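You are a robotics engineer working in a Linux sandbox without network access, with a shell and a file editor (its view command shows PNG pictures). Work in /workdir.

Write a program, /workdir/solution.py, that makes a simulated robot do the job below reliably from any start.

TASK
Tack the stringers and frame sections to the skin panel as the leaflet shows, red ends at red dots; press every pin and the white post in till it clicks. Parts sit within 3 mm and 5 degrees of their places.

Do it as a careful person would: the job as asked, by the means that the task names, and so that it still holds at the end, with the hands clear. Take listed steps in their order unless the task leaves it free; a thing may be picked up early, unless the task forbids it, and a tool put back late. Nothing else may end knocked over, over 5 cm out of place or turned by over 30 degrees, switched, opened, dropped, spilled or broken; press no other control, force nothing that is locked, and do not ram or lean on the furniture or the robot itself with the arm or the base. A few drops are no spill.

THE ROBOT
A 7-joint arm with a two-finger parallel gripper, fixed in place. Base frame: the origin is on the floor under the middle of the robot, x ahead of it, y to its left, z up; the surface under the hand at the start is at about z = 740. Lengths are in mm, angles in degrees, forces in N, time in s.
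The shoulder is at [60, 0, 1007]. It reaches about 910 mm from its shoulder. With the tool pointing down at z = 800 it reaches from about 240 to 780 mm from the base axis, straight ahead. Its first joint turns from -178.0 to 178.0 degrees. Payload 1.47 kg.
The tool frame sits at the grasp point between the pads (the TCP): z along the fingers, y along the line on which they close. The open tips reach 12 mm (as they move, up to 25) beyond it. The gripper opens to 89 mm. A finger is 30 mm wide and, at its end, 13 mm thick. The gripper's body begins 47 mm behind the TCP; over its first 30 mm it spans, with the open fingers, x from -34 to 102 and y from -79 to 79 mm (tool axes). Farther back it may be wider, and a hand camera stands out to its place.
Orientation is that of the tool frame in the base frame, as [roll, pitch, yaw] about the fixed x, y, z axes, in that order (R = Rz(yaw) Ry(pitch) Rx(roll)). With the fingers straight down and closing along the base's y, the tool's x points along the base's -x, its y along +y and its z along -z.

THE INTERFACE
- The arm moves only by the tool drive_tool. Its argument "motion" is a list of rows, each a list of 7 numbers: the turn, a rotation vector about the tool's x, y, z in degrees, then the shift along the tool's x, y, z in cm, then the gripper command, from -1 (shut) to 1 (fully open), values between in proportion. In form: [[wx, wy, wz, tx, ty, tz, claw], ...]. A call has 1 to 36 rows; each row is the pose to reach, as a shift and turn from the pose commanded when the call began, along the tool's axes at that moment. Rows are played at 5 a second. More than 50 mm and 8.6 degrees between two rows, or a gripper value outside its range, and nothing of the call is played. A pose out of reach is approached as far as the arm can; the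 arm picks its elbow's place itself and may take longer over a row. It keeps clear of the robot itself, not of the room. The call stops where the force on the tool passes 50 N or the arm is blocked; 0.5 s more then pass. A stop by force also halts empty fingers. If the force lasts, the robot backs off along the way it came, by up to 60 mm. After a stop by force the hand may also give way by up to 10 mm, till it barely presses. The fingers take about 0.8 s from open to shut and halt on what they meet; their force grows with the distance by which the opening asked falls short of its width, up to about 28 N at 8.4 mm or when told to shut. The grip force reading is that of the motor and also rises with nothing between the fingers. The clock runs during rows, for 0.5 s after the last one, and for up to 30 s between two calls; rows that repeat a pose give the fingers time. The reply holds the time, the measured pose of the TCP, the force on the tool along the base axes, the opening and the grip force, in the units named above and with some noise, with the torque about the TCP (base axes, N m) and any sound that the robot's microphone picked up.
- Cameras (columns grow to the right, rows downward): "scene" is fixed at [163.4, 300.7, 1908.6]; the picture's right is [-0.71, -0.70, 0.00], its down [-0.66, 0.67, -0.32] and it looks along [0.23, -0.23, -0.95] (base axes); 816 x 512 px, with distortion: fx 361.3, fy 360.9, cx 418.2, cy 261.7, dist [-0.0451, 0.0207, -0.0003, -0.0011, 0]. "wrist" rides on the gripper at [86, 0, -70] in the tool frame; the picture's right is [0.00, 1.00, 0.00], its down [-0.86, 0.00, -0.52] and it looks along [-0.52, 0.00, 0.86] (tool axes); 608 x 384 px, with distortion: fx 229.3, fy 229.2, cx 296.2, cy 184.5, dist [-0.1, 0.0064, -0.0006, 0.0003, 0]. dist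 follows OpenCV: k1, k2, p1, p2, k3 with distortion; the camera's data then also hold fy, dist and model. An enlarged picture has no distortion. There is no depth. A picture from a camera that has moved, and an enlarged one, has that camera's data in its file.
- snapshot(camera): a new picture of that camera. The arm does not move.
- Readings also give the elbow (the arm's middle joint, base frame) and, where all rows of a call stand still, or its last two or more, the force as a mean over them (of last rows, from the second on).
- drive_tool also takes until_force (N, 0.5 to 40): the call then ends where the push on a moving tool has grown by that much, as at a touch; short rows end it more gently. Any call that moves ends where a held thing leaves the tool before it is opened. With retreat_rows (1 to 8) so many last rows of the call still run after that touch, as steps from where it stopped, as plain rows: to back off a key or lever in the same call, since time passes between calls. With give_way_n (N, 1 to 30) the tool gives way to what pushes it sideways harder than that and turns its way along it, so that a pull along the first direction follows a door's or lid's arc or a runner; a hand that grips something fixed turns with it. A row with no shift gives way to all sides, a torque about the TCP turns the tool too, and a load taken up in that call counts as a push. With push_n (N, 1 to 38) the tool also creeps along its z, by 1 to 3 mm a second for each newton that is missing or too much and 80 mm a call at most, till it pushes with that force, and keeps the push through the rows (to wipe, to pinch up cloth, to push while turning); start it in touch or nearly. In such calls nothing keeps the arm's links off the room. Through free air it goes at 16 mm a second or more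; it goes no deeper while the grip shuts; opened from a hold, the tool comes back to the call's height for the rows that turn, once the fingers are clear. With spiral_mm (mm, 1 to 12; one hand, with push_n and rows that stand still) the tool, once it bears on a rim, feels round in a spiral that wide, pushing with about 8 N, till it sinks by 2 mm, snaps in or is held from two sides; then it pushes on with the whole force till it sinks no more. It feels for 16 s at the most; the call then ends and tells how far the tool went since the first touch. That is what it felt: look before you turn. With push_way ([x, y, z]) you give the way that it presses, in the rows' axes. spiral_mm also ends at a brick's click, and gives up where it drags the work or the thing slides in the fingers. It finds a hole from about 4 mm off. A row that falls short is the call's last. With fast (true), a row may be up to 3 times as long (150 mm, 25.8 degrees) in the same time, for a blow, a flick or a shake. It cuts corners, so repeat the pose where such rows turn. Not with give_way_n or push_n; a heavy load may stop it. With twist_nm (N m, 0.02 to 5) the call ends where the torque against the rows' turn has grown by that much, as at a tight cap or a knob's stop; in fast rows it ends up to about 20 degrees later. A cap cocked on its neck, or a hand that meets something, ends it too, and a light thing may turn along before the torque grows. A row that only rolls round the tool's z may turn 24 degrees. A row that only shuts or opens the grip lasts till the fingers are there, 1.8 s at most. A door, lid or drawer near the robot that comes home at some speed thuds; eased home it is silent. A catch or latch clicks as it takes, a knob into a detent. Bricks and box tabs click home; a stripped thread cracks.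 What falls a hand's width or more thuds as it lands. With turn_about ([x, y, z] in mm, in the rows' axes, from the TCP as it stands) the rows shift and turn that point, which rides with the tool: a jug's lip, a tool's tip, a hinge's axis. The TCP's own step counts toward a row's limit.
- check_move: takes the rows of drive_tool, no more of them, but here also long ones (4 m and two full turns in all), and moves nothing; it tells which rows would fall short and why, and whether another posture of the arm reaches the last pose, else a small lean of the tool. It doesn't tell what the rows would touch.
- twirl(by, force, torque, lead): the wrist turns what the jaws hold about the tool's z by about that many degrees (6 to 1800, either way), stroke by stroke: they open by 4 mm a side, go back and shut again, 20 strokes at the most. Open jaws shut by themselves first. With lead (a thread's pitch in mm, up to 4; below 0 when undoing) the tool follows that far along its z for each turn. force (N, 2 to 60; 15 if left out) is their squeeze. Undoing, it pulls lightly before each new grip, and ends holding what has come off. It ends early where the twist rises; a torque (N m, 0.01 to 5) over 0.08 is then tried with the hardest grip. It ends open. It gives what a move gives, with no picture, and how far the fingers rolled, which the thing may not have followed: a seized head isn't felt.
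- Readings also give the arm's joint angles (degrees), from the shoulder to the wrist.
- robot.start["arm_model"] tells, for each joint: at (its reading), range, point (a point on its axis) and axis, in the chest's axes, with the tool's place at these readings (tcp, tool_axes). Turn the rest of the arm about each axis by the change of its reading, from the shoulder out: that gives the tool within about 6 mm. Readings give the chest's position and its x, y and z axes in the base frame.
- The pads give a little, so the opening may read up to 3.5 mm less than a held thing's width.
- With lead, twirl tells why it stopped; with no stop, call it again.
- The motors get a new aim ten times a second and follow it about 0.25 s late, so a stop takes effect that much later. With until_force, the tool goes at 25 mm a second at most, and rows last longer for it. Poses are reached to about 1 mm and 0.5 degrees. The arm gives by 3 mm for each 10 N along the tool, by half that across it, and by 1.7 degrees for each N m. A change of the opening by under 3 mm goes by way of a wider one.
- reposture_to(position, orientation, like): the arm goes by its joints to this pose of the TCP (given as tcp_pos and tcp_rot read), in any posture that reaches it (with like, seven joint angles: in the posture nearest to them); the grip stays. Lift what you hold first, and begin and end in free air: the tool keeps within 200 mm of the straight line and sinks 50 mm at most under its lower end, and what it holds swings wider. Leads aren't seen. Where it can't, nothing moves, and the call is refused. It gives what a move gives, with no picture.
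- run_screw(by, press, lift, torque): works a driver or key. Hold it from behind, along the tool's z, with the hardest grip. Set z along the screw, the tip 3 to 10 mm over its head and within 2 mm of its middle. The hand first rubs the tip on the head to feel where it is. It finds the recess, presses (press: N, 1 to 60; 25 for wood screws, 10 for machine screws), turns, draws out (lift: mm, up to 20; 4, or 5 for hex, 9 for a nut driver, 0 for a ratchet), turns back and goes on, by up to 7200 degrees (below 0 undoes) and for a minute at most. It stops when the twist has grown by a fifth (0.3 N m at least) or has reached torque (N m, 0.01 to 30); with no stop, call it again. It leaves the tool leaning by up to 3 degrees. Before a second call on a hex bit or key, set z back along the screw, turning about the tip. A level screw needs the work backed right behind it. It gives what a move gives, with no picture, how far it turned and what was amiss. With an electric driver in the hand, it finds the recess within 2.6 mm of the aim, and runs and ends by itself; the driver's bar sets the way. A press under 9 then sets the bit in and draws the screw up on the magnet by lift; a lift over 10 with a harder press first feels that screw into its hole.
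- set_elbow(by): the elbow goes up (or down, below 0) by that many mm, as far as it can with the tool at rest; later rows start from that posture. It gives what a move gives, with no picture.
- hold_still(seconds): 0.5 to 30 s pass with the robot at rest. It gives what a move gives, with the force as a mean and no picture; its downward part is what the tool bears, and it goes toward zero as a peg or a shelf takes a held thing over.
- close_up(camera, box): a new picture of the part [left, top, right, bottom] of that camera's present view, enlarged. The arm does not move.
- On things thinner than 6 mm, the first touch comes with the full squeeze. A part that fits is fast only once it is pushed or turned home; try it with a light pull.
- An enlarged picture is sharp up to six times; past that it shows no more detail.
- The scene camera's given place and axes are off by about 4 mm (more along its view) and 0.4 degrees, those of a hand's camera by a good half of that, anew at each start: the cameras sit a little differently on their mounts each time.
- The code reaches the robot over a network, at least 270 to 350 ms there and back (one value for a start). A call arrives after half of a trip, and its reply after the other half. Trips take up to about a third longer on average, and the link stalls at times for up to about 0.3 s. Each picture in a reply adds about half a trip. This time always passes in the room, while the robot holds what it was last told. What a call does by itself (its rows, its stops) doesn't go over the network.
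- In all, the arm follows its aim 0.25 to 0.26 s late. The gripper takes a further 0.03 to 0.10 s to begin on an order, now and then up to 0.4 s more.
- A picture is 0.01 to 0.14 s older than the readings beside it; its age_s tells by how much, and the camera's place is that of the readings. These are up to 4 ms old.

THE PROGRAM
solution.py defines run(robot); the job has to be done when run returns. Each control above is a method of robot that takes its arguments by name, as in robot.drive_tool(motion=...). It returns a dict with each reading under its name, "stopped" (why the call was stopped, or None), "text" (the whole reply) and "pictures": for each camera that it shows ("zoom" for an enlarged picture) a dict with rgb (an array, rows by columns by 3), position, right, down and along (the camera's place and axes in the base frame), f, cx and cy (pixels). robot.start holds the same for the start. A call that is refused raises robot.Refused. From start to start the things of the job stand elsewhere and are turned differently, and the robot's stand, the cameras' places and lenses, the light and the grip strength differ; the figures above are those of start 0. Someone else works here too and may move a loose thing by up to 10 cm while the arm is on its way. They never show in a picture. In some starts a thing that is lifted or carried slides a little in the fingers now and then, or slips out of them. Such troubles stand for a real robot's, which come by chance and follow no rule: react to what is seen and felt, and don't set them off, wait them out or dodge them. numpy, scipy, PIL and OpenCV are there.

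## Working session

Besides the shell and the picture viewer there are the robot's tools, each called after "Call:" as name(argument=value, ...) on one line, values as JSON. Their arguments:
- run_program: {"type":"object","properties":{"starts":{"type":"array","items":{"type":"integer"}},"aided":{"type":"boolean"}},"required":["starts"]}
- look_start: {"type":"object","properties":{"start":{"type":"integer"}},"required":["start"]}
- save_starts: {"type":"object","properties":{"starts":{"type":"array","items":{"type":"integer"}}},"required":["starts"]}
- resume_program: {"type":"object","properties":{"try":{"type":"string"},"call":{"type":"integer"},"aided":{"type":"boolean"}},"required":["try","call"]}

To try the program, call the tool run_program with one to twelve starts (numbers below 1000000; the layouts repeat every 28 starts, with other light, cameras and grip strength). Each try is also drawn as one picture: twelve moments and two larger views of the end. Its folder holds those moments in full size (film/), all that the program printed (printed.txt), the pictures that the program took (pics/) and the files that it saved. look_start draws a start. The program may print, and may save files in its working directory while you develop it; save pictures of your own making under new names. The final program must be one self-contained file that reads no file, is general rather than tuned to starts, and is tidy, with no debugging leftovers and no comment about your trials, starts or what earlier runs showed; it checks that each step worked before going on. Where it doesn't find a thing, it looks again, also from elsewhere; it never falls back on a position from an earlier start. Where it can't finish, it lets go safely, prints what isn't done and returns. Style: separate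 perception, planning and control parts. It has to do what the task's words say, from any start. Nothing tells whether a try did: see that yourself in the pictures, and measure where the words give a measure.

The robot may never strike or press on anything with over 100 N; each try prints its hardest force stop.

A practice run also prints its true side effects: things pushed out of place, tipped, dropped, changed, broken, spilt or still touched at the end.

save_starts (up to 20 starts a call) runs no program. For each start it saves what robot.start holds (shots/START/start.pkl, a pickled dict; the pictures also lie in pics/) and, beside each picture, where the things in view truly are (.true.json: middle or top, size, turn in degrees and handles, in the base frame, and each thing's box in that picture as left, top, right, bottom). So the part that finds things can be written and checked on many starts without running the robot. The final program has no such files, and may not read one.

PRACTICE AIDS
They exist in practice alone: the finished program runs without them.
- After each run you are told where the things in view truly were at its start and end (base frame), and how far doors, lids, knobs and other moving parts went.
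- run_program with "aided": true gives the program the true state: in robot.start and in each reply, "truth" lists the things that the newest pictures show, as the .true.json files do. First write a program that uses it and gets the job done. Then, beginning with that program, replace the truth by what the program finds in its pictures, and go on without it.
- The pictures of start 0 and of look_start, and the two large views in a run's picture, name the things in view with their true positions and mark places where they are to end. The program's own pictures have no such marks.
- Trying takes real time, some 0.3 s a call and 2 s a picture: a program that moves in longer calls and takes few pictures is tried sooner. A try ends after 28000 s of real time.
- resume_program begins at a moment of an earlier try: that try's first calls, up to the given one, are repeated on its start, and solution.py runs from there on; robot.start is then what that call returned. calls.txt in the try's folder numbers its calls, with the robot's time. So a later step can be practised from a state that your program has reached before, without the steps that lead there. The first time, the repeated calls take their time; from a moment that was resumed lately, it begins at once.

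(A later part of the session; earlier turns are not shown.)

View /workdir/pics/a.png

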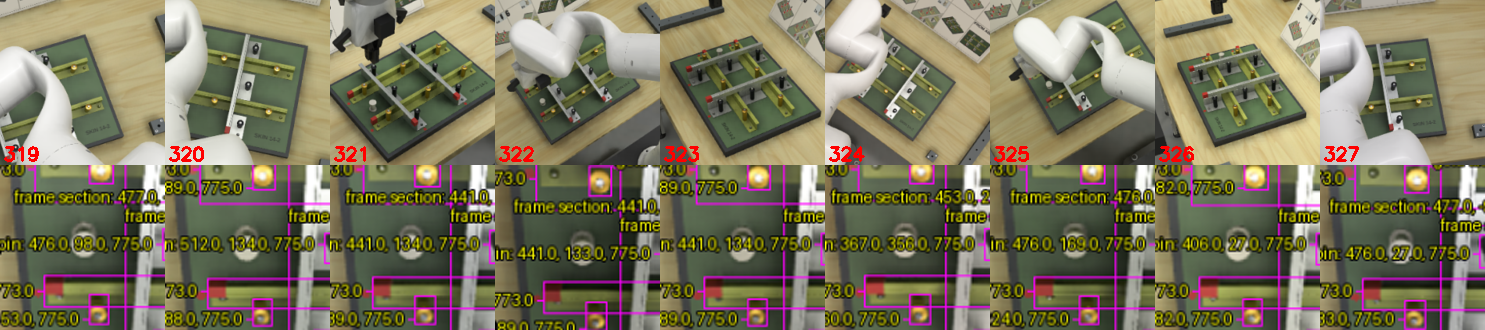

